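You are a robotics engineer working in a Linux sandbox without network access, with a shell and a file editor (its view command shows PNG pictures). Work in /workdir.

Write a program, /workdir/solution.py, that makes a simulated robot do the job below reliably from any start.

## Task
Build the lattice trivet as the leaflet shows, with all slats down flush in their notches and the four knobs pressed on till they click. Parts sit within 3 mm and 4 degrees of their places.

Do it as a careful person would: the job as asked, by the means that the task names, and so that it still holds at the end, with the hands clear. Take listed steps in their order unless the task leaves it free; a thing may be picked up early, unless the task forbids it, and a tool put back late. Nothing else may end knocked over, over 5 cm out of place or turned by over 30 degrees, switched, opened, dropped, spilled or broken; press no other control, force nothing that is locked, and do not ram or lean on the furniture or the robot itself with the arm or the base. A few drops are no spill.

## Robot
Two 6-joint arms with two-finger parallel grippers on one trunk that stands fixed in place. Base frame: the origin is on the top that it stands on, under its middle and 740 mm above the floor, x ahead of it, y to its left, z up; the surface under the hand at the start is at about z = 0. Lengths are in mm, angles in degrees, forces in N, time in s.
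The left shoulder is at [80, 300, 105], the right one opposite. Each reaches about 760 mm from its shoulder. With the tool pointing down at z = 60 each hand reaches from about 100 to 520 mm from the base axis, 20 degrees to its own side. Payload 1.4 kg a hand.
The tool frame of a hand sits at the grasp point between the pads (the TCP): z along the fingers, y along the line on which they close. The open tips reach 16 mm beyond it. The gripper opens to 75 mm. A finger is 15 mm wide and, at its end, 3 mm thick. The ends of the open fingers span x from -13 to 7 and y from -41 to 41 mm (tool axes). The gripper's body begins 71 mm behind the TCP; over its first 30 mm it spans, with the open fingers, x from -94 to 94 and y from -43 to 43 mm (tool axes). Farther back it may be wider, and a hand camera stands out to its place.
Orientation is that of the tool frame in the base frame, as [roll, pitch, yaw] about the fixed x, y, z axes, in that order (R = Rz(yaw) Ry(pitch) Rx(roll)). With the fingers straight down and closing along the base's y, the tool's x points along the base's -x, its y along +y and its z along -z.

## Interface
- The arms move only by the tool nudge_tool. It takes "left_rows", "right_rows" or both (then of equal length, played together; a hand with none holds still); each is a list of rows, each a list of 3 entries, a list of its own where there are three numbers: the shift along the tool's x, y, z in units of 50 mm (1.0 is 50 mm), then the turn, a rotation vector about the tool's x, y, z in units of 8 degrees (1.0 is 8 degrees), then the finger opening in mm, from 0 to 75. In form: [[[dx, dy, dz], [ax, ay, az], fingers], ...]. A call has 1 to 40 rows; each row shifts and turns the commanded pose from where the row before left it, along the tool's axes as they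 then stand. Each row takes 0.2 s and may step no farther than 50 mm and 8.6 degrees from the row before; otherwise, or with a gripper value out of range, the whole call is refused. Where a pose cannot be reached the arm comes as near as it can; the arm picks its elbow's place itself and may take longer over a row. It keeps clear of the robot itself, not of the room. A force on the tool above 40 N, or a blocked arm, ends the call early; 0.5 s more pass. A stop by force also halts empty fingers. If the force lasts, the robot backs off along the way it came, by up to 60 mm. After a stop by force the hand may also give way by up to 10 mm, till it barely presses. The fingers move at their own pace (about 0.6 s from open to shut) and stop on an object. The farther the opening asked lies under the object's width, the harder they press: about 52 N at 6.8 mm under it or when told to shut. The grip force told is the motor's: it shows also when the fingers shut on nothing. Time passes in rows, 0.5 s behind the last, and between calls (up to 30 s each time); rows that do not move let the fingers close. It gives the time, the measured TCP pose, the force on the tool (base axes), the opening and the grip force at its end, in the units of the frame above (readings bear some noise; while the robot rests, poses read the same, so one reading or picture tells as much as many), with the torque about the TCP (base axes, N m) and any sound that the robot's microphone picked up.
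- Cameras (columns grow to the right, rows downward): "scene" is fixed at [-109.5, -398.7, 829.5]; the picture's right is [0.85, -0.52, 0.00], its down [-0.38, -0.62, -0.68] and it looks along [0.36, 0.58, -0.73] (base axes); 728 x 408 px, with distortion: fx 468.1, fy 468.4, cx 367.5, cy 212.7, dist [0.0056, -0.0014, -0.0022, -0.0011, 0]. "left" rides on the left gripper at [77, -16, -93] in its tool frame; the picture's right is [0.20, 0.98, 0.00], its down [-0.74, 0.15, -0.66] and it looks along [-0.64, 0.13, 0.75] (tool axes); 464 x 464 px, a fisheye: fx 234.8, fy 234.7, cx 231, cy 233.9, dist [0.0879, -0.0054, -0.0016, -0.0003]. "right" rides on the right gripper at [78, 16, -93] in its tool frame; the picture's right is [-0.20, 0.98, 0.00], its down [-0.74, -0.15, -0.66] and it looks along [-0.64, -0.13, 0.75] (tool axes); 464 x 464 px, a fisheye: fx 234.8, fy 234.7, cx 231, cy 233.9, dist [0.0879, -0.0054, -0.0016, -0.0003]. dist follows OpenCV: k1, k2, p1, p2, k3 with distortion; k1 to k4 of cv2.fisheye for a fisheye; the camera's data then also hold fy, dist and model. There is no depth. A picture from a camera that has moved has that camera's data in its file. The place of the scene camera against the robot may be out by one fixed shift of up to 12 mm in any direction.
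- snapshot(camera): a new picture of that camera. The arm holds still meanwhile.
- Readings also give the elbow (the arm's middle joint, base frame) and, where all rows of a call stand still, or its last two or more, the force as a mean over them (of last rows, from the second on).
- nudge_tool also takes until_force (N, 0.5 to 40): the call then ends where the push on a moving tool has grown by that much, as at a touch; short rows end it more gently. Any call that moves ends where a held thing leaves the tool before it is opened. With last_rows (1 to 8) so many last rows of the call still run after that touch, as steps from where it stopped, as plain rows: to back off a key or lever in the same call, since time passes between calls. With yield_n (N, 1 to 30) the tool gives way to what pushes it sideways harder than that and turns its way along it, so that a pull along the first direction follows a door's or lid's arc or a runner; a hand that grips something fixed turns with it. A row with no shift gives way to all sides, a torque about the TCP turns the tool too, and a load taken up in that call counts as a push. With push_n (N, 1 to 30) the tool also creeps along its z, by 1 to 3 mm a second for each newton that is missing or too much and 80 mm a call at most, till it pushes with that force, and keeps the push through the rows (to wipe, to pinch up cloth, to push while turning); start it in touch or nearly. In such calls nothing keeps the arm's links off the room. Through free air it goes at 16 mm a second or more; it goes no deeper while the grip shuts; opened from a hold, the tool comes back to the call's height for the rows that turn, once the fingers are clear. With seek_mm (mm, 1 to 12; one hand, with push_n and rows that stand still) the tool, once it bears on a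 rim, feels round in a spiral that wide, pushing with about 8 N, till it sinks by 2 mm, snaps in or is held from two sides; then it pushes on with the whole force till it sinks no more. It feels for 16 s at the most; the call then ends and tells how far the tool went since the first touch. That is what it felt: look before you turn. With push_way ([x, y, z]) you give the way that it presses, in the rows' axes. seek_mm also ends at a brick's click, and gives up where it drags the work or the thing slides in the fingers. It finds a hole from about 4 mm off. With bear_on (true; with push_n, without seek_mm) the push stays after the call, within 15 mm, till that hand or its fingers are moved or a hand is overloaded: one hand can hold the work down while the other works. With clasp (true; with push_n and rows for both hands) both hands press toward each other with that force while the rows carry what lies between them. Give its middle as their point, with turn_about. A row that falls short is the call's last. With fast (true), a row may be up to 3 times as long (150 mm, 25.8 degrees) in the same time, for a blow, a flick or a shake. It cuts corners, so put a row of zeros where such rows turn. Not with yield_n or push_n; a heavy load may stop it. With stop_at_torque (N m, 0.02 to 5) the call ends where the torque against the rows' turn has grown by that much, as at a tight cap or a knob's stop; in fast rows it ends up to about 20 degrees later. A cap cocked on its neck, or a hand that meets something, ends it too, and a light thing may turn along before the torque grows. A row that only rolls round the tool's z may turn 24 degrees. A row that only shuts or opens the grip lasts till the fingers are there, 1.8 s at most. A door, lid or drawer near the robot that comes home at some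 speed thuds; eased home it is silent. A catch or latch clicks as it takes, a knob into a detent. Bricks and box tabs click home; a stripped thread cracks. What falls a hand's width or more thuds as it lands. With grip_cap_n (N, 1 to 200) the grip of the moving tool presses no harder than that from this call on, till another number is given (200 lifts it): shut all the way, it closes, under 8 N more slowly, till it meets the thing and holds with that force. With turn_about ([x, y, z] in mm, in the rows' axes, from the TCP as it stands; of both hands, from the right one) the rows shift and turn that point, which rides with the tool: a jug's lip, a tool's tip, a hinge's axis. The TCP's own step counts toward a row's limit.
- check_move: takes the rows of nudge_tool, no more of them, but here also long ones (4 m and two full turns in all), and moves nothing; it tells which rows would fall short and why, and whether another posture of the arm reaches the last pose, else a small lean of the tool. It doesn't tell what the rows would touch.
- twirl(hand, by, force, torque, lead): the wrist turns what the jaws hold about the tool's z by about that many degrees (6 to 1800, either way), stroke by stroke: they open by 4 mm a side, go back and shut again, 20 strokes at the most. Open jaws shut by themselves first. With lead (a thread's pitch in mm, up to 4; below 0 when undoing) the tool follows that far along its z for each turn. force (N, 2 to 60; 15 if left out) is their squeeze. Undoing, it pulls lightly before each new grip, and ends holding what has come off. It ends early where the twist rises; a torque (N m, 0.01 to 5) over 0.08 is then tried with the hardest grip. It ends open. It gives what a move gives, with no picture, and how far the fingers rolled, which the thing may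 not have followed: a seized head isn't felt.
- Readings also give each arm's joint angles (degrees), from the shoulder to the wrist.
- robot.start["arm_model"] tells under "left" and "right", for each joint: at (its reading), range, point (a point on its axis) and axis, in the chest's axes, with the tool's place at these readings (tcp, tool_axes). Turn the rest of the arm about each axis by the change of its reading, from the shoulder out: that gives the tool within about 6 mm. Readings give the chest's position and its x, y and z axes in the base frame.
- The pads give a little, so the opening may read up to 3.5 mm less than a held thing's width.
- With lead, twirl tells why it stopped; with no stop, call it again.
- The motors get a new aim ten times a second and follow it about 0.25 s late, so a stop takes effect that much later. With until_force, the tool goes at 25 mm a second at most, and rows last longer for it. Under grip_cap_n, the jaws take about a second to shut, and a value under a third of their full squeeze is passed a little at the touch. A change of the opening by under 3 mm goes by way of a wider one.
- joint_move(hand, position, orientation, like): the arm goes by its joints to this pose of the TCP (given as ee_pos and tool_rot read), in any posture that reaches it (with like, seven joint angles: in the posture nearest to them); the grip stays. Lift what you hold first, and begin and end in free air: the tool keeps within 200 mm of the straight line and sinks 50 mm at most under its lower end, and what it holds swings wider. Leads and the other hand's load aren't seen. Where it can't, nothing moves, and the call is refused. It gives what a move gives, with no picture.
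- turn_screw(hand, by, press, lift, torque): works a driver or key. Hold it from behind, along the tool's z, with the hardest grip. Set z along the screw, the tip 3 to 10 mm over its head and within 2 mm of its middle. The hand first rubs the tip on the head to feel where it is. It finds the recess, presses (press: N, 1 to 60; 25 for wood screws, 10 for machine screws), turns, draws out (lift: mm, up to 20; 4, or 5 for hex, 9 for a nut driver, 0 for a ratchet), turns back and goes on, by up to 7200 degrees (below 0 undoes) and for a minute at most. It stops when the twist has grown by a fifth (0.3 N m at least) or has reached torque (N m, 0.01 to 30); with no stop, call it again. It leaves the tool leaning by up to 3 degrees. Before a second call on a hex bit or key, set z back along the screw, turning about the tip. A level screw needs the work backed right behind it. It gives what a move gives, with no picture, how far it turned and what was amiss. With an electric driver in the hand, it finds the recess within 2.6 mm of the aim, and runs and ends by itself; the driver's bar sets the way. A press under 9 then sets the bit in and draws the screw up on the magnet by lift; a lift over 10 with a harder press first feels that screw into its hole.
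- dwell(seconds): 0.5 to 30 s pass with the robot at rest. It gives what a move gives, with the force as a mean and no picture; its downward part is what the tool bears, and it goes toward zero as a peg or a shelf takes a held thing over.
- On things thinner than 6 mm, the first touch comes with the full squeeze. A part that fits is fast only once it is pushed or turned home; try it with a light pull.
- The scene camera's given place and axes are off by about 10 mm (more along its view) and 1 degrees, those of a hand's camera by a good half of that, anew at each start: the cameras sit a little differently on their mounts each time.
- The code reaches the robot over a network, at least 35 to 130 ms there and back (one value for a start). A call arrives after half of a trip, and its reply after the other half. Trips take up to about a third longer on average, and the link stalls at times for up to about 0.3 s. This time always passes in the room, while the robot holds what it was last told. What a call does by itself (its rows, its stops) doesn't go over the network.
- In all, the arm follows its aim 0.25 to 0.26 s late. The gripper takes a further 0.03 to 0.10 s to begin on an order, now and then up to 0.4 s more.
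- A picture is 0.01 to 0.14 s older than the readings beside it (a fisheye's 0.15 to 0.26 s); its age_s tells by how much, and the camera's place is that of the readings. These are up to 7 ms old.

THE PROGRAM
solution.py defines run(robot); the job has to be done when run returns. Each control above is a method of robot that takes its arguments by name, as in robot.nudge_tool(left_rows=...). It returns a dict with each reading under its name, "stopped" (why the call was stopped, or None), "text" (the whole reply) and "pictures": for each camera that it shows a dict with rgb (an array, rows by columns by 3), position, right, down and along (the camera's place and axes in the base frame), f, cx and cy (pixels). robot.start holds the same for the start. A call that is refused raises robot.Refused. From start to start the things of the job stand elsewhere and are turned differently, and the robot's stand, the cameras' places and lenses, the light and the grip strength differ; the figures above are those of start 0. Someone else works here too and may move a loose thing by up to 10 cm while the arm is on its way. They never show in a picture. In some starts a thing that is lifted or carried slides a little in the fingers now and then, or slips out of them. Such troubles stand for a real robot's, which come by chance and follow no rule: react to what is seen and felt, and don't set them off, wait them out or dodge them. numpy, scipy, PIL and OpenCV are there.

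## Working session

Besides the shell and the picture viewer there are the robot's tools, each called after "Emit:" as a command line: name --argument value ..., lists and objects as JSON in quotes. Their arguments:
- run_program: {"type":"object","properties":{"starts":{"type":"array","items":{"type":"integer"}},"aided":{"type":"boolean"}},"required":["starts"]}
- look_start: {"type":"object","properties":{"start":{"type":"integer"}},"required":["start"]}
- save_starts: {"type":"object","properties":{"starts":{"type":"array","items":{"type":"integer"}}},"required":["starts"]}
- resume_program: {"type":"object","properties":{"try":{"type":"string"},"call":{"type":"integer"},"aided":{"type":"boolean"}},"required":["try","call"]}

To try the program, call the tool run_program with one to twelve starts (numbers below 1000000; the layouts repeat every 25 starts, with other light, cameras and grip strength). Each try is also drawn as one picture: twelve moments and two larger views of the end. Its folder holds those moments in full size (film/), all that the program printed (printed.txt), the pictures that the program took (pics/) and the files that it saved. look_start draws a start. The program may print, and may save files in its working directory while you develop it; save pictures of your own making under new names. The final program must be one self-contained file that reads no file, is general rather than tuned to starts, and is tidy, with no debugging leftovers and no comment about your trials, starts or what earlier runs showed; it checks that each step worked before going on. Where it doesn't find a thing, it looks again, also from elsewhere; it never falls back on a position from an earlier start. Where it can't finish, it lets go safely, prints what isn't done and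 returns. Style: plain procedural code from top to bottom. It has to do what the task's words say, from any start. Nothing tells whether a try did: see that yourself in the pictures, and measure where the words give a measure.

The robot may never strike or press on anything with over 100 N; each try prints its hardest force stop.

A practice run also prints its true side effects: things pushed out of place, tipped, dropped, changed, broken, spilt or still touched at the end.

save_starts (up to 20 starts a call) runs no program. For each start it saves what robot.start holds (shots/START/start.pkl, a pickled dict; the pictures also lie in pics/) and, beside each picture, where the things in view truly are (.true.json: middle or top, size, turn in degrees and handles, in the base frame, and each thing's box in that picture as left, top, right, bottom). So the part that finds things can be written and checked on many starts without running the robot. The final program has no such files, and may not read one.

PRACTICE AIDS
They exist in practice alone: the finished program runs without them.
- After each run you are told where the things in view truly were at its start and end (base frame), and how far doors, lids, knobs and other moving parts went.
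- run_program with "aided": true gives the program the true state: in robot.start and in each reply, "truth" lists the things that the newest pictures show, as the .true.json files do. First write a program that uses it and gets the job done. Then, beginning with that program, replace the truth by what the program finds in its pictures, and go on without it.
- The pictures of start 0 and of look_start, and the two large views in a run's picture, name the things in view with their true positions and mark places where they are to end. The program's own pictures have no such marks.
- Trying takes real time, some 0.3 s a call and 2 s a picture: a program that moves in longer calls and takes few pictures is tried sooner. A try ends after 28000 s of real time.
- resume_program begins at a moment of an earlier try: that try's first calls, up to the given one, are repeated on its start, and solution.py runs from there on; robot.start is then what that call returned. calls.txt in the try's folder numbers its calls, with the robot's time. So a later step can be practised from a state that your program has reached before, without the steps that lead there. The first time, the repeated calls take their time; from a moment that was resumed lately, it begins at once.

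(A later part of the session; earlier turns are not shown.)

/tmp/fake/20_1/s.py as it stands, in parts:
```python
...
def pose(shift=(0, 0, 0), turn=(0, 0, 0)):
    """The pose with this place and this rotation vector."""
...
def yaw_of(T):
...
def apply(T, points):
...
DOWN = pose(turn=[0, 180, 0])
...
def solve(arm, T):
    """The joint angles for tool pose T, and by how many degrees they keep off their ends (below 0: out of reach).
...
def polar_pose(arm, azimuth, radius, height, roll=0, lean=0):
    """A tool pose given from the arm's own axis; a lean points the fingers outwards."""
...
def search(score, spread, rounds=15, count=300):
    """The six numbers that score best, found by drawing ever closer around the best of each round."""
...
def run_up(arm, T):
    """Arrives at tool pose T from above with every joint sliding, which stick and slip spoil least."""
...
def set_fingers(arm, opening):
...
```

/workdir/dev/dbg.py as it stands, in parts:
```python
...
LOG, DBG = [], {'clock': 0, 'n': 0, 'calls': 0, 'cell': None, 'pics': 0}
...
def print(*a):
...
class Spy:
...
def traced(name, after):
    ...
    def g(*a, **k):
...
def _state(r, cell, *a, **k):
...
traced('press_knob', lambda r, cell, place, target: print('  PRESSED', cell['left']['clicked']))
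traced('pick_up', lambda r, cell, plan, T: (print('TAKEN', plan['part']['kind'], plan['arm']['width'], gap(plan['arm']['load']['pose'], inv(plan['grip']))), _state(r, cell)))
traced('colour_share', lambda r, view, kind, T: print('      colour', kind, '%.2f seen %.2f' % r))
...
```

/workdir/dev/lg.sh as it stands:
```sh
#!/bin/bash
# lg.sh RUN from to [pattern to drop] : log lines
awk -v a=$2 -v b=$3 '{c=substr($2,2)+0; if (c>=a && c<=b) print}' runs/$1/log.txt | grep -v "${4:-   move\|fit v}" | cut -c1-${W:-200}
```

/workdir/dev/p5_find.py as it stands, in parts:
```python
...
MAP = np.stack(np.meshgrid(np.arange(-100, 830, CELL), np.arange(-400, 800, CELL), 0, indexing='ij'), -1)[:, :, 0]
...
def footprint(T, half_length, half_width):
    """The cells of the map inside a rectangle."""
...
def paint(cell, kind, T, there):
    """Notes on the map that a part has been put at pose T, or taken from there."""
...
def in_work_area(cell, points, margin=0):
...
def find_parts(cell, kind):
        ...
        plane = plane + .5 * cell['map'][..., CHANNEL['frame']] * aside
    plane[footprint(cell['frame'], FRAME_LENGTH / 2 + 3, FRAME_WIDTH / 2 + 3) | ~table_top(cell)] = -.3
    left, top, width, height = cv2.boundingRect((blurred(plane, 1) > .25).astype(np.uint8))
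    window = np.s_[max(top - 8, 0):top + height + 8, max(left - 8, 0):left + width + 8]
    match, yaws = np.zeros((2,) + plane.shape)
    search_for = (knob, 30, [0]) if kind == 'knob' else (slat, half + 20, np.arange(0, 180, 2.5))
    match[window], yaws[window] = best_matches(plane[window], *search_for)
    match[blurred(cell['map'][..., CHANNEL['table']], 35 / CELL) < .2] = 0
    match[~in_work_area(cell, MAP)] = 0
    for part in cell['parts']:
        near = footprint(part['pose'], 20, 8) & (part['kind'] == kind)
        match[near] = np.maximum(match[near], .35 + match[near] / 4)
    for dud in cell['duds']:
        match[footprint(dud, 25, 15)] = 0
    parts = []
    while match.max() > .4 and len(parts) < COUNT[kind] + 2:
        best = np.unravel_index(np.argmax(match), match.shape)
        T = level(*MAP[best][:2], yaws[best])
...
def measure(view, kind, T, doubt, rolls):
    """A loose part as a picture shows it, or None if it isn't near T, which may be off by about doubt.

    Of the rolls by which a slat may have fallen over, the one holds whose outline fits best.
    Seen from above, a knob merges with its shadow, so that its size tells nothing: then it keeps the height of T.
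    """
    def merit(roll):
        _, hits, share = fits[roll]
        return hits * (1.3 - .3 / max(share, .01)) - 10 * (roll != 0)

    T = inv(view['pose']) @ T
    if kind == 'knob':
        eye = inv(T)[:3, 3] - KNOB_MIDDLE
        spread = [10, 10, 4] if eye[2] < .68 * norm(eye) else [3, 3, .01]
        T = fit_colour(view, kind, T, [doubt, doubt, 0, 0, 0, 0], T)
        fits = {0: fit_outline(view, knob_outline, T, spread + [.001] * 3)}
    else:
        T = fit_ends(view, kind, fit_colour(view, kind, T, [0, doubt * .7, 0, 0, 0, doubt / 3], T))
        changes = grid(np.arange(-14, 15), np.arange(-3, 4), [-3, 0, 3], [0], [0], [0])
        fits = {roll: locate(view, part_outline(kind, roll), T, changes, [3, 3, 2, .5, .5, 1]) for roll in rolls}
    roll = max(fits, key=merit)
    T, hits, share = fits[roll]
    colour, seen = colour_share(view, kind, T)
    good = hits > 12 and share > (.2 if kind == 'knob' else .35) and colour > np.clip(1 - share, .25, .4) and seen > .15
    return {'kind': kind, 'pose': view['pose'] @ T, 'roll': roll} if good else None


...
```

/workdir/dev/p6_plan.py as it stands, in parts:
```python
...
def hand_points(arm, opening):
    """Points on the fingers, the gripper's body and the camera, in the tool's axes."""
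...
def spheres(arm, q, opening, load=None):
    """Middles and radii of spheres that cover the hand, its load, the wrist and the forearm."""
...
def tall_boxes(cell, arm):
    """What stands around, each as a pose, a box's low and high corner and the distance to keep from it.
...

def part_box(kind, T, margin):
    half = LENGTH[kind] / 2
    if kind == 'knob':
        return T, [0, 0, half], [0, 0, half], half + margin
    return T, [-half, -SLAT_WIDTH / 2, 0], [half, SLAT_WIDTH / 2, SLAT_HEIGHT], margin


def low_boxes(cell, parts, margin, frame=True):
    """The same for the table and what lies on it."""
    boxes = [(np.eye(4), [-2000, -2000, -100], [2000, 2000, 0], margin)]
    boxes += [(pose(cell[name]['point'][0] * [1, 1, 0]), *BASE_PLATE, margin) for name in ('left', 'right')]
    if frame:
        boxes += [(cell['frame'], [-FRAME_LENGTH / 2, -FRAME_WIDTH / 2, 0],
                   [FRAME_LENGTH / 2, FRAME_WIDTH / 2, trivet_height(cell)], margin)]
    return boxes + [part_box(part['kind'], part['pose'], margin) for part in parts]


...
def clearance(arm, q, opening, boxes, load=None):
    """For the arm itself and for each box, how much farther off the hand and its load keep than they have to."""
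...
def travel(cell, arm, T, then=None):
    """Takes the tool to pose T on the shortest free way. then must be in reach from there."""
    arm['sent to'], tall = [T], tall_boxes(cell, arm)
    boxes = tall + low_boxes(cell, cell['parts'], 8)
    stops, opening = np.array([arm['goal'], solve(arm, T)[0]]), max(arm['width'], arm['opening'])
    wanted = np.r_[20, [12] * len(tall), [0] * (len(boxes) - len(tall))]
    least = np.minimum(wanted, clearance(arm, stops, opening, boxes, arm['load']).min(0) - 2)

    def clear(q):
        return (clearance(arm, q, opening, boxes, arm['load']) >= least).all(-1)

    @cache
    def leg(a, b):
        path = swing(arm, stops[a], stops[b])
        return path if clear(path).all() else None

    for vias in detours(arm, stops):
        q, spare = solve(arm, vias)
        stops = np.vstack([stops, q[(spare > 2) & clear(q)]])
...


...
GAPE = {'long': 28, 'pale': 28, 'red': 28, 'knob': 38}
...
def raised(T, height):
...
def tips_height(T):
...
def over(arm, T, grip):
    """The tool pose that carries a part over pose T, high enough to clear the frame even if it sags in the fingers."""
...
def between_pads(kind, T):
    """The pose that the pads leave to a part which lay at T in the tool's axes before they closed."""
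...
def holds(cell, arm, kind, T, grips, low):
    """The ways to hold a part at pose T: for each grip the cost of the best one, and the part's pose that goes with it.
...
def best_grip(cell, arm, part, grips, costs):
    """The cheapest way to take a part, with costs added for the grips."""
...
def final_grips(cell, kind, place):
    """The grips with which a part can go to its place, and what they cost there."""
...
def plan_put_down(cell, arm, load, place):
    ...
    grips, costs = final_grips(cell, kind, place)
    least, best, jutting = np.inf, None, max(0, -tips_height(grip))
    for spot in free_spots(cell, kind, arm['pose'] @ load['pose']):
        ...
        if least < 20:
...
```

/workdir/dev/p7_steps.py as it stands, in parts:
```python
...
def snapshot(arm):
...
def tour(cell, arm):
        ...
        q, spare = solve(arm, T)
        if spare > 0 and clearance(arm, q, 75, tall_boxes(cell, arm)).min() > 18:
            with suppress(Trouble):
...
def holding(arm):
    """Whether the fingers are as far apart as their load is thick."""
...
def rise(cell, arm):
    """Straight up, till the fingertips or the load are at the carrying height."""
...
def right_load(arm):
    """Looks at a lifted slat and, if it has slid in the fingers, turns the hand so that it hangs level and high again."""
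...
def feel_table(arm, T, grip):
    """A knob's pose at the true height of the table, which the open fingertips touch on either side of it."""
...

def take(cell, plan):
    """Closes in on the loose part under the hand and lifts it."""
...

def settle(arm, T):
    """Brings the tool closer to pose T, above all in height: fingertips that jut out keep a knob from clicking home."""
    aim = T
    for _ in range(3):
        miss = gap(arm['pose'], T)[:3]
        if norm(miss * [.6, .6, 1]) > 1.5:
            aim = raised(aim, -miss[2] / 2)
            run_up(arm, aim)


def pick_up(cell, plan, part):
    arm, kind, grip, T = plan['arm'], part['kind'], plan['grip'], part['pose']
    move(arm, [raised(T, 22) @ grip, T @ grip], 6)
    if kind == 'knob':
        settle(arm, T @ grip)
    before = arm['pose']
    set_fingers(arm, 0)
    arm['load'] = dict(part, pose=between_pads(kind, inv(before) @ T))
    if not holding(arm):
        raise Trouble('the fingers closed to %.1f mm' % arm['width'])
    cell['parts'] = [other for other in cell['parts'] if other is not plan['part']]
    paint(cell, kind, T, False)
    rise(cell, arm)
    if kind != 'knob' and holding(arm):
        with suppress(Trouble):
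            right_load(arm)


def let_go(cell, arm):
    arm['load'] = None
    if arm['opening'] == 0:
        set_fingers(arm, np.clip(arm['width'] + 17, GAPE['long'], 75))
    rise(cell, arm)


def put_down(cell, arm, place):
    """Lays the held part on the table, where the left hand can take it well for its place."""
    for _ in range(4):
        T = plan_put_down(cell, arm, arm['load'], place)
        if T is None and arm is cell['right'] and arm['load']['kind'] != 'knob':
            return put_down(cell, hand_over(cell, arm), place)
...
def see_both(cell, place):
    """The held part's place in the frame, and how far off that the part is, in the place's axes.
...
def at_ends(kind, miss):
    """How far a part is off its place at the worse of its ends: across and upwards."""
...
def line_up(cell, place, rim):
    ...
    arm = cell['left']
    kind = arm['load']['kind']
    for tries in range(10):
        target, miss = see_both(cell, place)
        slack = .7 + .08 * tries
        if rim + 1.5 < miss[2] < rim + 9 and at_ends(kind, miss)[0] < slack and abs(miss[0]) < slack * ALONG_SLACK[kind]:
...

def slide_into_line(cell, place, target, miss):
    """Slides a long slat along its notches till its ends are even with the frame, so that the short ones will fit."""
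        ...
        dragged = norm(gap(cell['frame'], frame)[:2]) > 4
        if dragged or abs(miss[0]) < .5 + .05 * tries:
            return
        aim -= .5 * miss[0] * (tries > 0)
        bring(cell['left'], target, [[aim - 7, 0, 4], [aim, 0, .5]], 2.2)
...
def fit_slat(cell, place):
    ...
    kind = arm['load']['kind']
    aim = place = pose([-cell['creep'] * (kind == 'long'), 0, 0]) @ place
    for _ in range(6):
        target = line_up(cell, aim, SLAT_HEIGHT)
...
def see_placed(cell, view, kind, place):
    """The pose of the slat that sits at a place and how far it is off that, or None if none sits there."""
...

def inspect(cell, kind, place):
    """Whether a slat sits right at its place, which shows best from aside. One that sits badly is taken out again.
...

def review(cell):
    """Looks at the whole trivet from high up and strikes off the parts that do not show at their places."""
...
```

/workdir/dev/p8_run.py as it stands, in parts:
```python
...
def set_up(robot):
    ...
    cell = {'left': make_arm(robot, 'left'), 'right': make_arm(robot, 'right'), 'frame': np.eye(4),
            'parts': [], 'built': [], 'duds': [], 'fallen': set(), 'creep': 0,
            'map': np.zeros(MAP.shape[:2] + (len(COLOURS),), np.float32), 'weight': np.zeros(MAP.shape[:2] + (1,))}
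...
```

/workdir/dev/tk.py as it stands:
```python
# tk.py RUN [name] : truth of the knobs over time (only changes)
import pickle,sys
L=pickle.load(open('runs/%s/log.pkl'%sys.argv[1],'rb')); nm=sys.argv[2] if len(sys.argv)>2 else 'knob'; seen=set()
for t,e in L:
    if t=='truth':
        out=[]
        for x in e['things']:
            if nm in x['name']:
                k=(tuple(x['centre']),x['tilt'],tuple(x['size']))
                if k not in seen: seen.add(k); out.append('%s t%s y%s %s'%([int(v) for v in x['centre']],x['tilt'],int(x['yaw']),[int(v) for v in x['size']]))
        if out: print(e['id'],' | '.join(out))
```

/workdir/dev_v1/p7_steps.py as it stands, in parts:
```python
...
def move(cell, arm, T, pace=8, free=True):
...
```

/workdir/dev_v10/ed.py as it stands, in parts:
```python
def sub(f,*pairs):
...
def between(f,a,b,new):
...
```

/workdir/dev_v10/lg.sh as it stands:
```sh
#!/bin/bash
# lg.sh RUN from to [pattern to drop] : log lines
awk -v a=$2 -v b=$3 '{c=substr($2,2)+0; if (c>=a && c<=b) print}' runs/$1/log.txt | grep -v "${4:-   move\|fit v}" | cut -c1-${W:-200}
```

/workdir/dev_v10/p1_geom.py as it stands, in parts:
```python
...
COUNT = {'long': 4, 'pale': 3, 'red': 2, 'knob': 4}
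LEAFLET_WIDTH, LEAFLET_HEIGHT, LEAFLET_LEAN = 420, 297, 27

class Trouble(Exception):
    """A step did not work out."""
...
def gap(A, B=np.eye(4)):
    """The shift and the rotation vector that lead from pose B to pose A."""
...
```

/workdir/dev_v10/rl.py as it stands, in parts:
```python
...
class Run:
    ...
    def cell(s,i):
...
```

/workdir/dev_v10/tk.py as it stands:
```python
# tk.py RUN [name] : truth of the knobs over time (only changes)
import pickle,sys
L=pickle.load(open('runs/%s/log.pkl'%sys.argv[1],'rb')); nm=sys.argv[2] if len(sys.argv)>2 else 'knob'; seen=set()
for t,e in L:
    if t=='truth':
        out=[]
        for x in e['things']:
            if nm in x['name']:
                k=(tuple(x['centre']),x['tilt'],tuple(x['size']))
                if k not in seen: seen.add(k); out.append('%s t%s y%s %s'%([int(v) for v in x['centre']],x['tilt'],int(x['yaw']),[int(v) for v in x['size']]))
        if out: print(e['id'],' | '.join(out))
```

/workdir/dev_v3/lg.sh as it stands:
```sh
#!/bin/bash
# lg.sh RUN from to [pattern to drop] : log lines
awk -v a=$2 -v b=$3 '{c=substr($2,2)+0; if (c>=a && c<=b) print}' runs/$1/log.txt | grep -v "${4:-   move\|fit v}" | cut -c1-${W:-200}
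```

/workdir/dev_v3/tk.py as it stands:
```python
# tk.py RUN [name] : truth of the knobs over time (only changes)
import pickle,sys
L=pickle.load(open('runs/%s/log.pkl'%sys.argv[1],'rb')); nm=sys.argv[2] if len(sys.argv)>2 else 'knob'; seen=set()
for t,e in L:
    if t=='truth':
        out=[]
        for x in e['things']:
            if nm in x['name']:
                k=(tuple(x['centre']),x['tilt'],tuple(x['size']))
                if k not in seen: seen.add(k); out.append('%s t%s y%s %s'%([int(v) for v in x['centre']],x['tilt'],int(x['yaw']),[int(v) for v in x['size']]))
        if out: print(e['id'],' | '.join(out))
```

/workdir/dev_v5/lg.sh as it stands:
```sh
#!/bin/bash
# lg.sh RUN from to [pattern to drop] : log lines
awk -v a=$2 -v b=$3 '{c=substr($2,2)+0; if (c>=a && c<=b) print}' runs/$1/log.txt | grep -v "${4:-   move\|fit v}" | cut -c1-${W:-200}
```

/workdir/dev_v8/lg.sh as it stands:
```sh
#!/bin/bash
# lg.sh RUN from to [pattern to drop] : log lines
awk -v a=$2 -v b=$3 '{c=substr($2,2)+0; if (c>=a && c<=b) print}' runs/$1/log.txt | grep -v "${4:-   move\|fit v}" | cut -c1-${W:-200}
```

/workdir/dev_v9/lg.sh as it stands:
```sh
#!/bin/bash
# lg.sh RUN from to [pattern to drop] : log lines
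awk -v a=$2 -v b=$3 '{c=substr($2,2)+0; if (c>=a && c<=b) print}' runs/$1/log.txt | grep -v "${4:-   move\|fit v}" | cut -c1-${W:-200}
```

```bash
cd /workdir; W=170 dev/lg.sh 032_start324 376 418 "fit v\|colour" | uniq | tr -s ' ' | awk '!s[$0]++' | sed 's/ load.*//'; python3 dev/tk.py 032_start324 knob | tail -14 | cut -c1-200
```

```text
 664 c376 fingers left 36.8
 667 c377 move 8 z83 miss [ 1.03 0.92 0.96 0.21 -0.07 -0.01] F [1.2, 0.0, -0.2] w 36.8
 667 c377 parts k(720,318,0)1.25 k(502,278,0)1.24 cpu 0.0
 667 c377 PUT
 667 c377 PLAN knob left (502,278,90) x4/l0 cost 4 True cpu 0.1
 674 c379 move 25 z89 miss [-1.04 1.71 -0.32 0.31 0.07 0.13] F [-2.9, -0.4, -1.4] w 37.9
 674 c380 parts k(720,315,0)1.09 k(622,182,0)1.04 cpu 0.0
 674 c380 SEEN knob (0, '(500,274,-0)', np.float64(-0.0)) [0]
 674 c380 PLAN knob left (500,274,90) x4/l0 cost -18 True cpu 0.1
 677 c381 move 5 z41 miss [ 2.46 0.58 -2.67 0.23 0.06 0.23] F [3.5, -0.5, 0.4] w 37.9
 680 c382 move 9 z8 miss [ 0.32 -0.13 6.5 -0.06 -0.16 0.24] F [2.0, 0.1, 4.3] w 37.9
 680 c382 TABLE -1.7 at (500,274,90)
 683 c383 move 5 z46 miss [ 0.58 0.95 -1.92 -0.07 0.14 0.44] F [2.6, 0.1, -0.3] w 37.9
 683 c384 SEEN knob None [0]
 683 c384 take TROUBLE the knob part has gone
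 683 c384 knob part: the knob part has gone
 686 c385 move 6 z88 miss [-0.03 0.66 0.9 -0.08 0.24 0.34] F [-2.6, -0.5, -0.1] w 37.9
 686 c386 parts k(718,315,0)1.09 k(622,182,0)1.04 cpu 0.0
 686 c386 PLAN knob left (718,315,0) x2/l-48 cost 55 False cpu 0.1
 691 c388 move 19 z87 miss [-1.94 1.89 -4.73 0.19 0.45 0.01] F [-6.7, 0.0, -2.0] w 37.9
 691 c389 parts k(718,315,0)1.09 k(622,182,0)1.04 cpu 0.0
 691 c389 SEEN knob (0, '(723,315,-0)', np.float64(-4.1)) [0]
 691 c389 PLAN knob left (723,315,-0) x2/l-48 cost 36 False cpu 0.1
 694 c390 move 6 z40 miss [-2.85 1.5 -0.24 0.2 0.26 -0.09] F [-11.2, -1.0, -0.9] w 37.9
 694 c391 SEEN knob (0, '(726,314,0)', np.float64(-4.0)) [0]
 698 c392 move 7 z14 miss [-1.54 1.4 -0.9 0.19 0.57 -0.09] F [-0.8, 0.7, -2.0] w 37.9
 701 c393 move 7 z15 miss [ 0.87 0.01 -1.86 -0.05 0.25 -0.08] F [-5.7, -0.8, -0.8] w 37.9
 704 c394 move 7 z16 miss [-1.4 1. -3.1 -0.11 0.25 0.04] F [4.0, 0.0, 0.7] w 37.9
 707 c395 move 7 z17 miss [ 3.28 0.41 9.78 -0.14 -1.26 -0.11] F [-9.1, -0.6, -0.3] w 37.9
 708 c396 fingers left 0.2
 708 c396 pick_up TROUBLE the fingers closed to 0.2 mm
 708 c396 take TROUBLE the fingers closed to 0.2 mm
 708 c396 knob part: the fingers closed to 0.2 mm
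 710 c397 fingers left 28.1
 713 c398 move 8 z81 miss [ -3.59 0.3 -13.37 -0.19 1.42 -0.05] F [-3.8, 0.3, -2.5] w 28.1
 713 c399 parts k(718,315,0)1.08 k(622,182,0)1.04 cpu 0.0
 713 c399 PLAN knob left (718,315,24) x2/l-51 cost 61 False cpu 0.1
 717 c401 move 8 z86 miss [ -2.69 -0.59 -10.02 0.11 1.04 0. ] F [1.9, -0.1, -0.3] w 38.2
 717 c402 parts k(718,315,0)1.08 k(622,182,0)1.04 cpu 0.0
 717 c402 SEEN knob (0, '(721,314,0)', np.float64(-3.2)) [0, 90, 180, 270]
 717 c402 PLAN knob left (721,314,24) x2/l-51 cost 42 False cpu 0.1
 720 c403 move 6 z41 miss [-1.28 0.56 -9.32 0.12 1.05 0.2 ] F [8.3, -1.0, 0.7] w 38.2
 720 c404 SEEN knob (0, '(721,316,24)', np.float64(-3.8)) [0]
 723 c405 move 7 z14 miss [ 2.42 0.05 2.97 -0.01 -0.61 0.21] F [5.6, -0.7, 1.6] w 38.2
 726 c406 move 7 z13 miss [ 2.83 -0.25 7.27 -0.09 -0.99 -0.3 ] F [-4.1, 0.1, -0.7] w 38.2
 729 c407 move 7 z10 miss [-0.99 0.45 2.58 0.06 -0.47 0.37] F [-10.9, 1.0, -1.0] w 38.2
 732 c408 move 7 z11 miss [ 1.85 1.14 1.08 -0.01 -0.26 0.06] F [7.8, -1.6, 1.8] w 38.2
 734 c409 fingers left 20.3
 737 c410 move 9 z84 miss [ 2.4 2.09 1.89 0.19 -0.74 0.17] F [-4.5, 0.7, -1.2] w 20.3
 737 c410 TAKEN knob 20.3 [-0.46 0.02 -3.22 -0.03 0.23 0.12]
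 737 c410 put_down TROUBLE there is no free spot on the table
 737 c410 knob part: there is no free spot on the table
 737 c410 FAILED knob
 745 c411 move 14 z16 miss [ 0.99 0.34 -1.19 0.22 0.2 0. ] F [6.6, -1.2, 0.0] w 19.9
 746 c412 fingers left 37.4
 749 c413 move 8 z81 miss [ 0.99 0.9 3.26 0.19 -0.51 0.03] F [-6.5, 0.0, -2.1] w 37.4
 755 c415 move 20 z375 miss [-4.66 0.89 1.03 -0.22 -0.65 -0.05] F [0.4, 0.2, 1.3] w 37.4
 761 c417 move 22 z350 miss [-4.05 0.34 3.72 0.6 -0.61 0.52] F [0.0, 1.4, 3.5] w 75.1
 761 c418 REVIEWED 11
 761 c418 Not done, parts not in place: 2 knob
 761 c418 END cpu 57
325 [391, 317, 40] t0 y134 [22, 21, 22]
332 [390, 316, 39] t0 y134 [22, 21, 22]
346 [516, 184, 75] t0 y41 [22, 21, 22]
348 [516, 184, 48] t1 y42 [22, 21, 22]
350 [515, 186, 47] t0 y41 [22, 21, 22]
352 [518, 185, 51] t1 y41 [22, 21, 22]
354 [517, 184, 51] t0 y41 [22, 21, 22]
356 [517, 184, 48] t0 y41 [22, 21, 22]
358 [517, 185, 39] t0 y41 [22, 21, 22] | [391, 316, 39] t0 y134 [22, 21, 22]
364 [517, 184, 39] t0 y41 [22, 21, 22]
373 [503, 273, 80] t1 y-10 [22, 21, 22]
380 [509, 271, 11] t0 y-10 [22, 21, 22]
399 [727, 310, 11] t0 y-3 [22, 21, 22]
418 [716, 312, 11] t0 y-4 [22, 21, 22]
```

```bash
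cd /workdir; W=150 dev/lg.sh 032_start402 254 266 "fit v\|colour" | tr -s ' ' | sed 's/ load.*//'; grep -A1 -B2 STOP runs/032_start402/log.txt | cut -c1-250 | tail -18;  python3 dev/tk.py 032_start402 long | tail -4 | cut -c1-200
```

```text
 412 c254 move 6 z75 miss [ 3.41 -0.82 3.76 -0.24 -0.72 -0.07] F [3.1, -0.9, 1.4] w 27.9
 412 c255 PLACED long [ 1.38 0.02 -0.15 -0.02 0.1 -0.05]
 415 c257 move 6 z90 miss [-0.04 -0.11 1.84 0.05 -0.1 0.08] F [1.1, 0.4, 1.5] w 27.9
 419 c258 move 11 z29 miss [-0.31 -0.4 0.26 0.11 0.14 0.07] F [0.1, 0.0, 0.2] w 27.9
 420 c259 fingers left 11.0
 423 c260 KEYS {'stopped in row 11 (left hand)': 'the held thing left the tool; the commanded pose is now the measured one'}
 423 c260 STOP stopped in row 11 (left hand): the held thing left the tool; the commanded pose is now the measured one
 423 c260 TEXT ['stopped in row 11 (left hand): the held thing left the tool; the commanded pose is now the measured one']
 424 c261 follow TROUBLE the move was cut short: stopped in row 11 (left hand): the held thing left the tool; the commanded pose is now the measured o
 424 c261 pick_up TROUBLE the move was cut short: stopped in row 11 (left hand): the held thing left the tool; the commanded pose is now the measured 
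 424 c261 long part: the move was cut short: stopped in row 11 (left hand): the held thing left the tool; the commanded pose is now the measured one
 425 c262 fingers left 28.0
 425 c263 parts p(190,0,135)0.92 p(225,12,140)0.82 p(155,-20,140)0.77 r(142,-112,120)0.95 r(258,52,138)0.94 k(625,300,0)1.22 k(685,302,0)1.15 k(695
 428 c265 move 6 z74 miss [ 2.29 -0.67 2.24 -0.07 -0.45 0.14] F [0.2, -0.7, 0.8] w 28.0
 428 c266 PLACED long None
 428 c266 long part: no long part is in sight and within reach
 557 c345    KEYS {'stopped in row 11 (right hand)': 'the force on the tool passed its limit at 40 N (the readings are from after the ', 'stops so far': '1, the hardest at 40 N'}
 557 c345    STOP stopped in row 11 (right hand): the force on the tool passed its limit at 40 N (the readings are from after the stop); the commanded pose is now the measured one
 558 c346 follow TROUBLE the move was cut short: stopped in row 11 (right hand): the force on the tool passed its limit at 40 N (the readings are from after the stop); the commanded pose is now the measured one
--
 786 c488 KNOWN left [ 0.01  0.11 -0.98 -2.31 -0.52 -1.11 -0.25  0.09 -0.1 ] cam [ 0.56 -0.52 12.16 -0.79  0.12 -0.14] frame (356,182,49) leaflet (564,94,-35) cpu 5.2
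 796 c490    move 16 z375 miss [-0.82  1.02  2.67 -0.   -0.87  1.07] F [-1.3, -1.9, -4.1] w 74.5
 798 c492    STOP stopped in row 11 (right hand): the force on the tool passed its limit at 40 N (the readings are from after the stop); the commanded pose is now the measured one
 799 c493 follow TROUBLE the move was cut short: stopped in row 11 (right hand): the force on the tool passed its limit at 40 N (the readings are from after the stop); the commanded pose is now the measured one
--
1024 c632    move 16 z375 miss [-0.94  0.31  1.24 -0.1  -0.6   1.11] F [-0.6, 0.3, -5.2] w 75.1
1027 c634    KEYS {'stopped in row 12 (right hand)': 'the force on the tool passed its limit at 46 N (the readings are from after the '}
1027 c634    STOP stopped in row 12 (right hand): the force on the tool passed its limit at 46 N (the readings are from after the stop); the commanded pose is now the measured one
1028 c635 follow TROUBLE the move was cut short: stopped in row 12 (right hand): the force on the tool passed its limit at 46 N (the readings are from after the stop); the commanded pose is now the measured one
--
1256 c775    move 16 z375 miss [-1.64 -1.91  2.59 -0.54 -0.84  1.11] F [-0.3, -2.1, 0.2] w 74.8
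1258 c777    KEYS {'stopped in row 9 (right hand)': 'the force on the tool passed its limit at 40 N (the readings are from after the '}
1258 c777    STOP stopped in row 9 (right hand): the force on the tool passed its limit at 40 N (the readings are from after the stop); the commanded pose is now the measured one
1259 c778 follow TROUBLE the move was cut short: stopped in row 9 (right hand): the force on the tool passed its limit at 40 N (the readings are from after the stop); the commanded pose is now the measured one
248 [302, 216, 23] t2 y-132 [250, 12, 20]
250 [303, 218, 23] t2 y-131 [250, 12, 20]
255 [304, 218, 18] t0 y-132 [250, 12, 20]
263 [383, 146, 18] t0 y-132 [250, 12, 20] | [356, 170, 18] t0 y-132 [250, 12, 20] | [329, 194, 18] t0 y-132 [250, 12, 20] | [301, 220, 32] t61 y-132 [250, 12, 20]
```

```bash
cd /workdir; W=150 dev/lg.sh 032_start324 384 384 "xx"; W=150 dev/lg.sh 032_start402 336 355 "fit v\|colour\|TEXT\|KEYS" | tr -s ' '; ls runs/032_start402/film; python3 - <<'E'
import cv2,numpy as np
d='runs/032_start324/'
ims=[cv2.imread(d+'m0380.png')]+[cv2.resize(cv2.imread(f),(372,372)) for f in (d+'v0380.png',d+'v0384.png','runs/032_start402/v0263.png','runs/032_start402/v0266.png')]
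cv2.imwrite('dev/a.png',np.hstack(ims))
E
```

```text
 683 c384       fit v384 n72 hits 33 share 0.46 [-1.19 -1.21 -0.    0.    0.    0.  ]
 683 c384       colour knob 0.32 seen 1.00
 683 c384   SEEN knob None [0]
 683 c384 take TROUBLE the knob part has gone
 683 c384 knob part: the knob part has gone
 541 c337 move 18 z150 miss [-0.57 -0.59 -1.19 -0.19 0.64 0.25] F [-0.3, -0.2, -1.0] w 74.6
 544 c340 move 8 z150 miss [-2.93 2.78 -0.33 -0.11 0.63 -0.45] F [-1.7, 4.1, -1.7] w 74.6
 544 c341 parts p(228,10,140)0.88 p(192,-5,135)0.80 p(155,-22,140)0.68 r(260,50,138)1.00 r(140,-112,120)0.91 k(542,232,0)1.08 k(628,302,0)1.08 k(68
 544 c341 KNOWN left [ 0.01 0.09 -0.94 -2.25 -0.44 -1.01 -0.24 0.16 -0.09] cam [ 0.56 -0.52 12.16 -0.79 0.12 -0.14] frame (356,181,48) leaflet (566
 554 c343 move 16 z375 miss [-2.53 0.19 4.28 -0.06 -1.08 0.62] F [-0.6, 0.9, 1.1] w 74.6
 557 c345 STOP stopped in row 11 (right hand): the force on the tool passed its limit at 40 N (the readings are from after the stop); the commanded
 558 c346 follow TROUBLE the move was cut short: stopped in row 11 (right hand): the force on the tool passed its limit at 40 N (the readings are from
 558 c346 travel TROUBLE the move was cut short: stopped in row 11 (right hand): the force on the tool passed its limit at 40 N (the readings are from
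 561 c348 move 9 z150 miss [-0.84 0.71 -0.65 0.3 0.37 0.05] F [1.1, -0.2, 0.8] w 74.9
 564 c351 move 7 z150 miss [ 0.2 0.64 -1.07 0.03 0.33 -0.18] F [1.9, 0.5, 0.2] w 74.9
 568 c354 move 15 z150 miss [-0.16 0.56 -1.91 0.01 0.27 -0.22] F [-0.8, -0.9, 0.1] w 74.9
 568 c355 parts p(155,-15,140)0.73 p(192,2,135)0.67 p(230,18,138)0.49 r(142,-112,120)0.91 r(258,58,140)0.73 k(688,302,0)1.04 k(628,302,0)1.03 k(700
 568 c355 KNOWN right [-0.43 0.32 -1.27 -1.68 -1.67 -2.99 -0.49 0.4 0.16] cam [ 0.75 3.16 -9. 0.25 0.08 0.1 ] frame (356,181,48) leaflet (56
 568 c355 long part: no long part is in sight and within reach
00_0s.png
01_44s.png
02_96s.png
03_138s.png
04_201s.png
05_284s.png
06_438s.png
07_614s.png
08_763s.png
09_899s.png
10_1112s.png
11_1283s.png
```

View /workdir/dev/a.png

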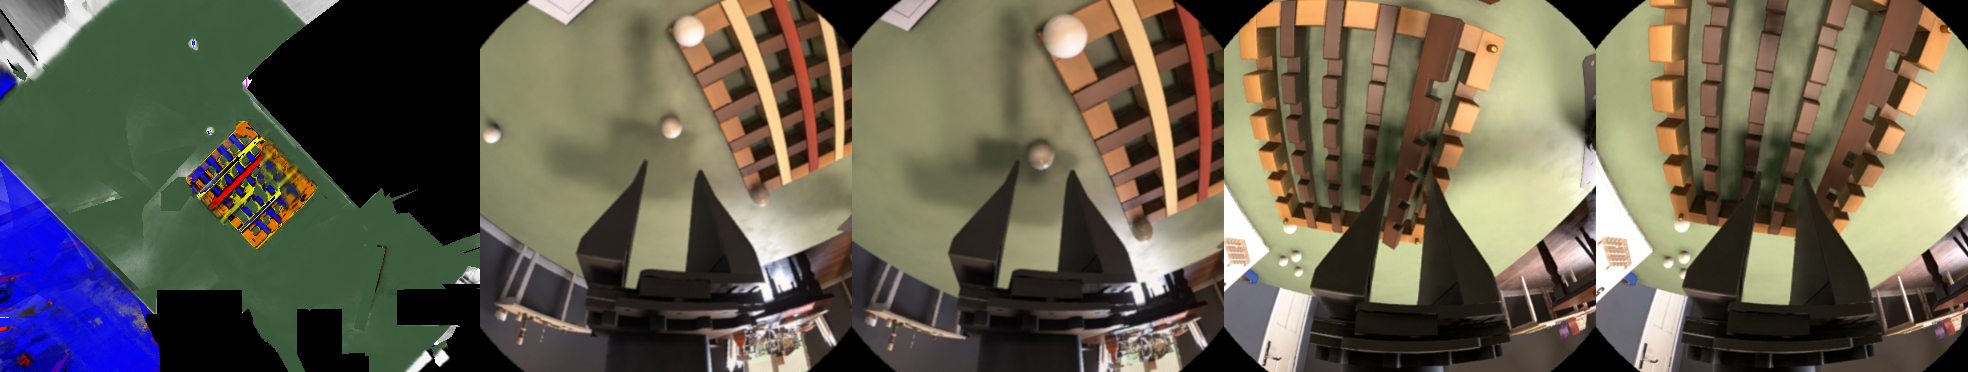

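View /workdir/runs/032_start402/film.png

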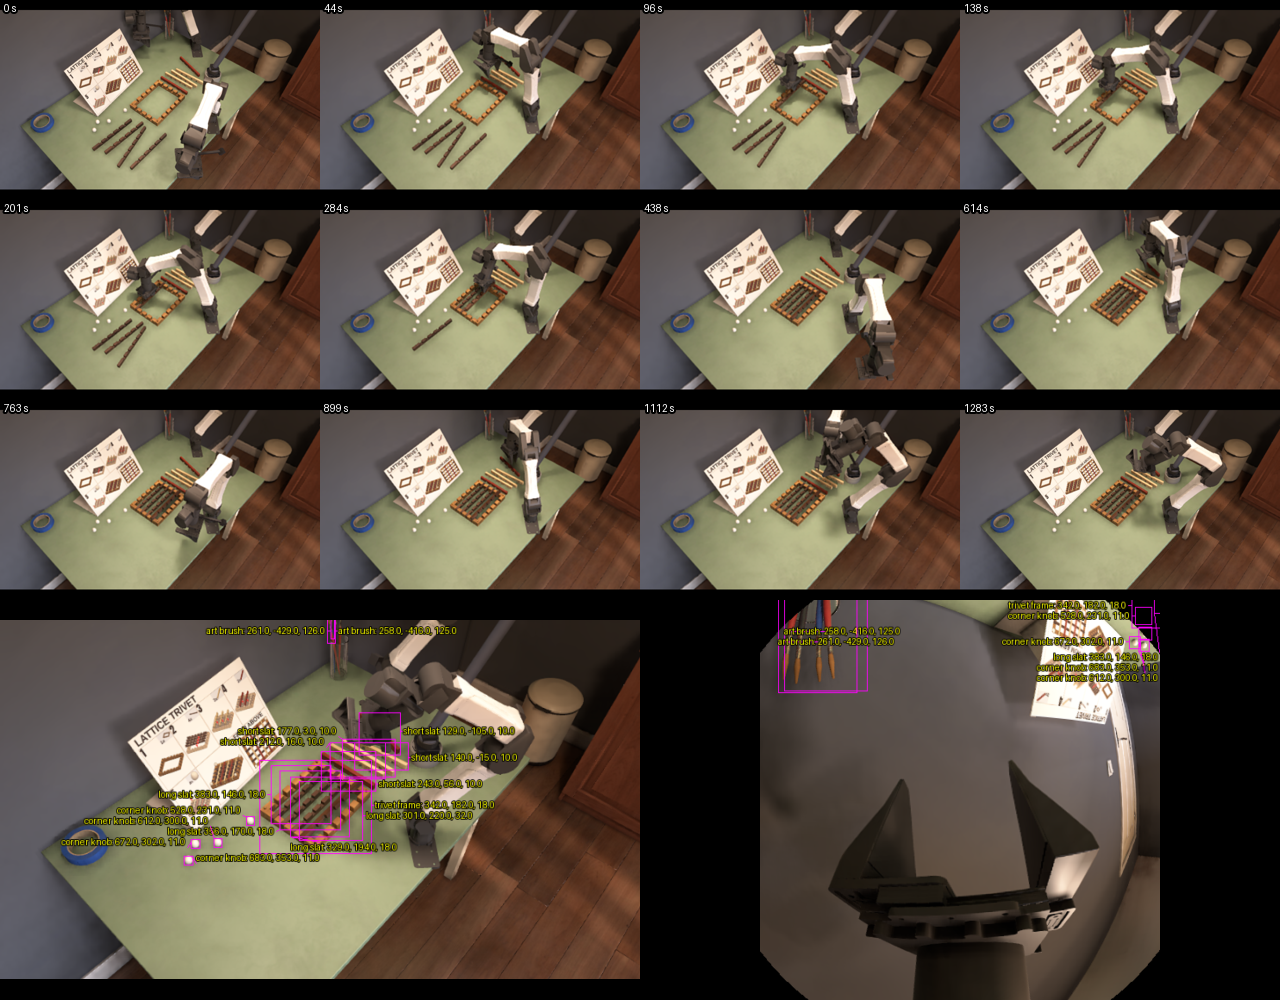

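```bash
cd /workdir; export OMP_NUM_THREADS=1; cat > /tmp/t70.py <<'E'
import os,sys,re; os.chdir('/workdir')
exec(open('dev/rl.py').read())
R=Run('032_start324'); c=R.cell(410); a=c['left']; g=inv(a['load']['pose'])
print('leaflet',c['leaflet'][:2,3],yaw_of(c['leaflet']),'phantom in leaflet',apply(inv(c['leaflet']),[[622,182,0]]))
print('tips',tips_height(g),'hand',apply(g,hand_points(a,38))[:,2].min())
for r in range(200,500,40):
    T=polar_pose(a,0,r,0)@DOWN
    print(r,[holds(c,a,'knob',raised(T,h),g[None],low_boxes(c,[],1,False))[0] for h in (0,2,4)])
R=Run('032_start402'); c=R.cell(360); a=c['right']
for az,r in [(10,285),(-4,360),(19,360)]:
    q=solve(a,polar_pose(a,az,r,150,0,np.interp(r,[285,335],[0,14])))[0]; P,rad=spheres(a,q,75)
    print(az,r,'u',((P[:,0]-P[:,1])/2**.5+rad).max(),'depth',(apply(inv(c['leaflet']),P)[:,0]+rad).max())
s=R.LOG[0][1]['s']; P=apply(pose(s['right_ee_pos'])@DOWN,hand_points(a,75)); print('start u',((P[:,0]-P[:,1])/2**.5).max())
for d in sorted(glob.glob('runs/032_*')+glob.glob('runs/027_*')): print(d[14:],re.search(r'leaflet (\S+)',open(d+'/log.txt').read()).group(1),end=' ')
E
python3 /tmp/t70.py; echo; cat /tmp/t64.py | head -30
```

```text
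leaflet [464.  48.] -46.0 phantom in leaflet [[ 13.36 206.74   0.  ]]
tips 0.2875522692497654 hand -2.4691933546284375
200 [array([inf]), array([10.36]), array([6.36])]
240 [array([inf]), array([9.74]), array([5.74])]
280 [array([inf]), array([9.18]), array([5.15])]
320 [array([inf]), array([8.77]), array([4.77])]
360 [array([inf]), array([8.65]), array([4.65])]
400 [array([inf]), array([8.52]), array([4.52])]
440 [array([inf]), array([8.38]), array([4.38])]
480 [array([inf]), array([8.21]), array([4.21])]
10 285 u 521.2053738197609 depth 139.7550121760686
-4 360 u 617.8730107994368 depth 228.40502534650125
19 360 u 485.5904567029806 depth 108.53308651077793
start u 526.4409985933846
1000 (452,84,10) 1004 (512,42,-37) 312 (426,328,-3) 313 (438,-60,-42) 314 (438,196,-13) 316 (524,112,-42) 317 (416,248,1) 319 (498,144,-0) 320 (414,-46,-38) 322 (484,138,-44) 323 (504,46,-36) 324 (462,48,-45) 316 (524,112,-42) 319 (498,144,-0) 320 (410,-42,-39) 324 (464,48,-46) 401 (534,130,-35) 402 (566,96,-36) 404 (524,54,-38) 413 (436,-58,-42) 416 (526,112,-42) 422 (480,136,-44) 423 (502,44,-36) 449 (460,42,-45) 
import glob,re,numpy as np
rows=[]
for f in sorted(glob.glob('runs/01[6-9]_*/log.txt')+glob.glob('runs/02*/log.txt')):
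    L=open(f).read().split('\n')
    for i,l in enumerate(L):
        m=re.search(r'colour knob ([\d.]+) seen ([\d.]+)',l)
        if m:
            k=re.search(r'fit v(\d+) n(\d+) hits (\d+) share ([\d.]+)',L[i-1])
            if k and int(k.group(2))<80: rows.append((float(k.group(4)),float(m.group(1)),float(m.group(2)),int(k.group(3)),f.split('/')[1],k.group(1)))
print(len(rows), np.percentile([r[0] for r in rows],[1,5,25,50]), np.percentile([r[1] for r in rows],[1,5,25,50]))
for r in sorted(set(rows),key=lambda r:r[0]+r[1])[:24]: print(r)
```

```bash
cd /workdir; sed -i "s#glob.glob('runs/02\*/log.txt')#glob.glob('runs/0[23]*/log.txt')#" /tmp/t64.py; python3 /tmp/t64.py | head -20; python3 - <<'E'
import sys; sys.path.insert(0,'/workdir/dev')
from ed import *
sub('p6_plan.py',('''def part_box(kind, T, margin):''','''def roaming_boxes(cell, arm):
    """The same with all that lies far behind the leaflet, where a wall may stand."""
    return tall_boxes(cell, arm) + [(cell['leaflet'], [LEAFLET_DEPTH, -2000, 0], [2000, 2000, 2000], 0)]


def part_box(kind, T, margin):'''),("[T], tall_boxes(cell, arm)","[T], roaming_boxes(cell, arm)"),
("max(0, -tips_height(grip))","max(0, -apply(grip, hand_points(arm, GAPE[kind]))[:, 2].min())"),
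('"""The same for the table and what lies on it."""','"""Such boxes for the table and what lies on it."""'))
sub('p1_geom.py',("LEAFLET_WIDTH, LEAFLET_HEIGHT, LEAFLET_LEAN = 420, 297, 27","LEAFLET_WIDTH, LEAFLET_HEIGHT, LEAFLET_DEPTH, LEAFLET_LEAN = 420, 297, 190, 27"))
sub('p5_find.py',("    match[~in_work_area(cell, MAP)] = 0\n","    match[~in_work_area(cell, MAP) | footprint(cell['leaflet'] @ pose([90, 0, 0]), 102, LEAFLET_WIDTH / 2 + 15)] = 0\n"),
("    good = hits > 12 and share > (.2 if kind == 'knob' else .35) and colour > np.clip(1 - share, .25, .4) and seen > .15\n",
"""    least_share, least_colour = (.2, max(.65 - share, .15)) if kind == 'knob' else (.35, np.clip(1 - share, .25, .4))
    good = hits > 12 and share > least_share and colour > least_colour and seen > .15
"""))
sub('p8_run.py',(" 'creep': 0,",""))
sub('p7_steps.py',("clearance(arm, q, 75, tall_boxes(cell, arm)).min() > 18","clearance(arm, q, 75, roaming_boxes(cell, arm)).min() > 18"),
("    aim = place = pose([-cell['creep'] * (kind == 'long'), 0, 0]) @ place\n",""),
("""    kind = arm['load']['kind']
    for _ in range(6):""","""    kind, aim = arm['load']['kind'], place
    for _ in range(6):"""))
between('p7_steps.py','def take(cell, plan):','def let_go','''def settle(arm, T):
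    """Brings the tool closer to pose T, above all in height: fingertips that jut out keep a knob from clicking home."""
    aim = T
    for slack in (1.5, 2, 2.5, 3, 4):
        miss = gap(arm['pose'], T)[:3]
        if norm(miss * [.6, .6, 1]) > slack:
            aim = raised(aim, -np.clip(miss[2] / 2, -1.5, 1.5))
            run_up(arm, aim)


def grasp(arm, part, grip):
    kind, T = part['kind'], part['pose']
    move(arm, [raised(T, 22) @ grip, T @ grip], 6)
    if kind == 'knob':
        settle(arm, T @ grip)
    before = arm['pose']
    set_fingers(arm, 0)
    arm['load'] = dict(part, pose=between_pads(kind, inv(before) @ T))
    if not holding(arm):
        raise Trouble('the fingers closed to %.1f mm' % arm['width'])


def lift(cell, arm):
    rise(cell, arm)
    if arm['load']['kind'] != 'knob' and holding(arm):
        with suppress(Trouble):
            right_load(arm)


def take(cell, plan):
    """Closes in on the loose part under the hand and lifts it."""
    arm, kind, roll, grip = plan['arm'], plan['part']['kind'], plan['part']['roll'], plan['grip']
    upright = grip[2, 2] < -.9
    T = feel_table(arm, plan['pose'], grip) if kind == 'knob' and upright else raised(plan['pose'], plan['part']['height'])
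    move(arm, [raised(T, 26) @ grip])
    part = measure(snapshot(arm), kind, T, 3, {roll, -roll % 360})
    if part is None or norm(gap(part['pose'], plan['pose'])[:2]) > 20:
        raise Trouble('the %s part has gone' % kind)
    grasp(arm, part, grip)
    cell['parts'] = [other for other in cell['parts'] if other is not plan['part']]
    paint(cell, kind, part['pose'], False)
    lift(cell, arm)


''')
between('p7_steps.py','def inspect(cell, kind, place):','def review','''def look_from_aside(cell, plan):
    """A picture of a slat in the frame from the side that has more room, since its height hardly shows from above."""
    arm = plan['arm']
    arm['opening'] = GAPE[plan['part']['kind']]
    sides = raised(plan['pose'], 45) @ plan['grip'] @ pose([[0, -45, 0], [0, 70, 0]])
    q, spare = solve(arm, sides)
    room = np.minimum(4 * spare, clearance(arm, q, arm['opening'], tall_boxes(cell, arm)).min(-1))
    travel(cell, arm, sides[np.argmax(room.clip(None, 20))])
    return snapshot(arm)


def even_out(cell, place, along):
    """Slides a long slat, gripped where it lies in its notches, back by as much as it was seen to be off."""
    arm = cell['left']
    target, miss = see_both(cell, place)
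    arm['load']['pose'] = arm['load']['pose'] @ inv(pose(miss[:3], miss[3:])) @ pose([along, 0, 0])
    slide_into_line(cell, place, target, along)
    let_go(cell, arm)


def inspect(cell, kind, place):
    """Whether a slat sits right. A long one that juts out is evened out, and one that isn't down is taken out again."""
    arm = cell['left']
    grips, costs = final_grips(cell, kind, place)
    for tries in range(5):
        plan = best_grip(cell, arm, {'kind': kind, 'pose': cell['frame'] @ place}, grips, costs)
        seen = see_placed(cell, look_from_aside(cell, plan), kind, place)
        if seen is None:
            return False
        T, miss = seen
        down = at_ends(kind, miss)[1] < 2.5
        if down and (kind != 'long' or abs(miss[0]) < 1.1):
            return True
        plan = best_grip(cell, arm, {'kind': kind, 'pose': T}, grips, costs)
        travel(cell, arm, over(arm, plan['pose'], plan['grip']))
        grasp(arm, {'kind': kind, 'pose': plan['pose'], 'roll': 0}, plan['grip'])
        if not down or tries == 4:
            break
        turn = inv(T) @ plan['pose']
        even_out(cell, place @ turn, miss[0] * turn[0, 0])
    lift(cell, arm)
    return False


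''')
sub('p7_steps.py',("def slide_into_line(cell, place, target, miss):","def slide_into_line(cell, place, target, along):"),
("""abs(miss[0]) < .5 + .05 * tries:
            return
        aim -= .5 * miss[0] * (tries > 0)""","""abs(along) < .5 + .05 * tries:
            return
        aim -= .5 * along * (tries > 0)"""),("""2.2)
        target, miss = see_both(cell, place)""","""2.2)
        target, (along, *_) = see_both(cell, place)"""),("slide_into_line(cell, place, target, miss)","slide_into_line(cell, place, target, miss[0])"))
sub('dbg.py',("""traced('pick_up', lambda r, cell, plan, T: (print('TAKEN', plan['part']['kind'], plan['arm']['width'], gap(plan['arm']['load']['pose'], inv(plan['grip']))), _state(r, cell)))""",
"""traced('grasp', lambda r, arm, part, grip: print('TAKEN', part['kind'], arm['width'], gap(arm['load']['pose'], inv(grip))))
traced('lift', _state)
traced('even_out', lambda r, cell, place, along: print('EVENED', along))"""))
E
grep -n "pick_up" dev/p*.py dev/fake.py dev/x_topple.py; export OMP_NUM_THREADS=1 OPENBLAS_NUM_THREADS=1; timeout 500 python3 dev/fake.py 2 1 ms 2>&1 | tail -4 | cut -c1-200; python3 dev/build.py x_all.py
```

```text
888 [0.32   0.4135 0.6    0.76  ] [0.4261 0.6    0.78   0.88  ]
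(0.0, 0.0, 0.0, 0, '018_start29', '356')
(0.0, 0.02, 1.0, 0, '020_start37', '347')
(0.05, 0.03, 1.0, 3, '017_start45', '402')
(0.07, 0.03, 1.0, 4, '017_start45', '402')
(0.18, 0.05, 1.0, 13, '020_start41', '340')
(0.46, 0.32, 1.0, 33, '032_start324', '384')
(0.44, 0.48, 1.0, 32, '018_start63', '428')
(0.39, 0.55, 1.0, 28, '018_start63', '473')
(0.47, 0.48, 1.0, 34, '020_start41', '448')
(0.44, 0.52, 1.0, 32, '016_start22', '405')
(0.61, 0.37, 1.0, 44, '018_start63', '419')
(0.46, 0.52, 1.0, 33, '016_start22', '388')
(0.4, 0.58, 1.0, 29, '027_start316', '797')
(0.56, 0.44, 1.0, 40, '016_start22', '409')
(0.4, 0.6, 1.0, 29, '032_start449', '405')
(0.53, 0.49, 1.0, 38, '018_start41', '510')
(0.36, 0.67, 1.0, 26, '021_start113', '590')
(0.36, 0.67, 1.0, 26, '027_start324', '514')
(0.43, 0.6, 1.0, 31, '018_start41', '599')
layout 2 ms done 13/13 clock 753 pics 134 cpu 61 |  218 c147 FAKE moved red; 280 c186 FAKE slide;
```

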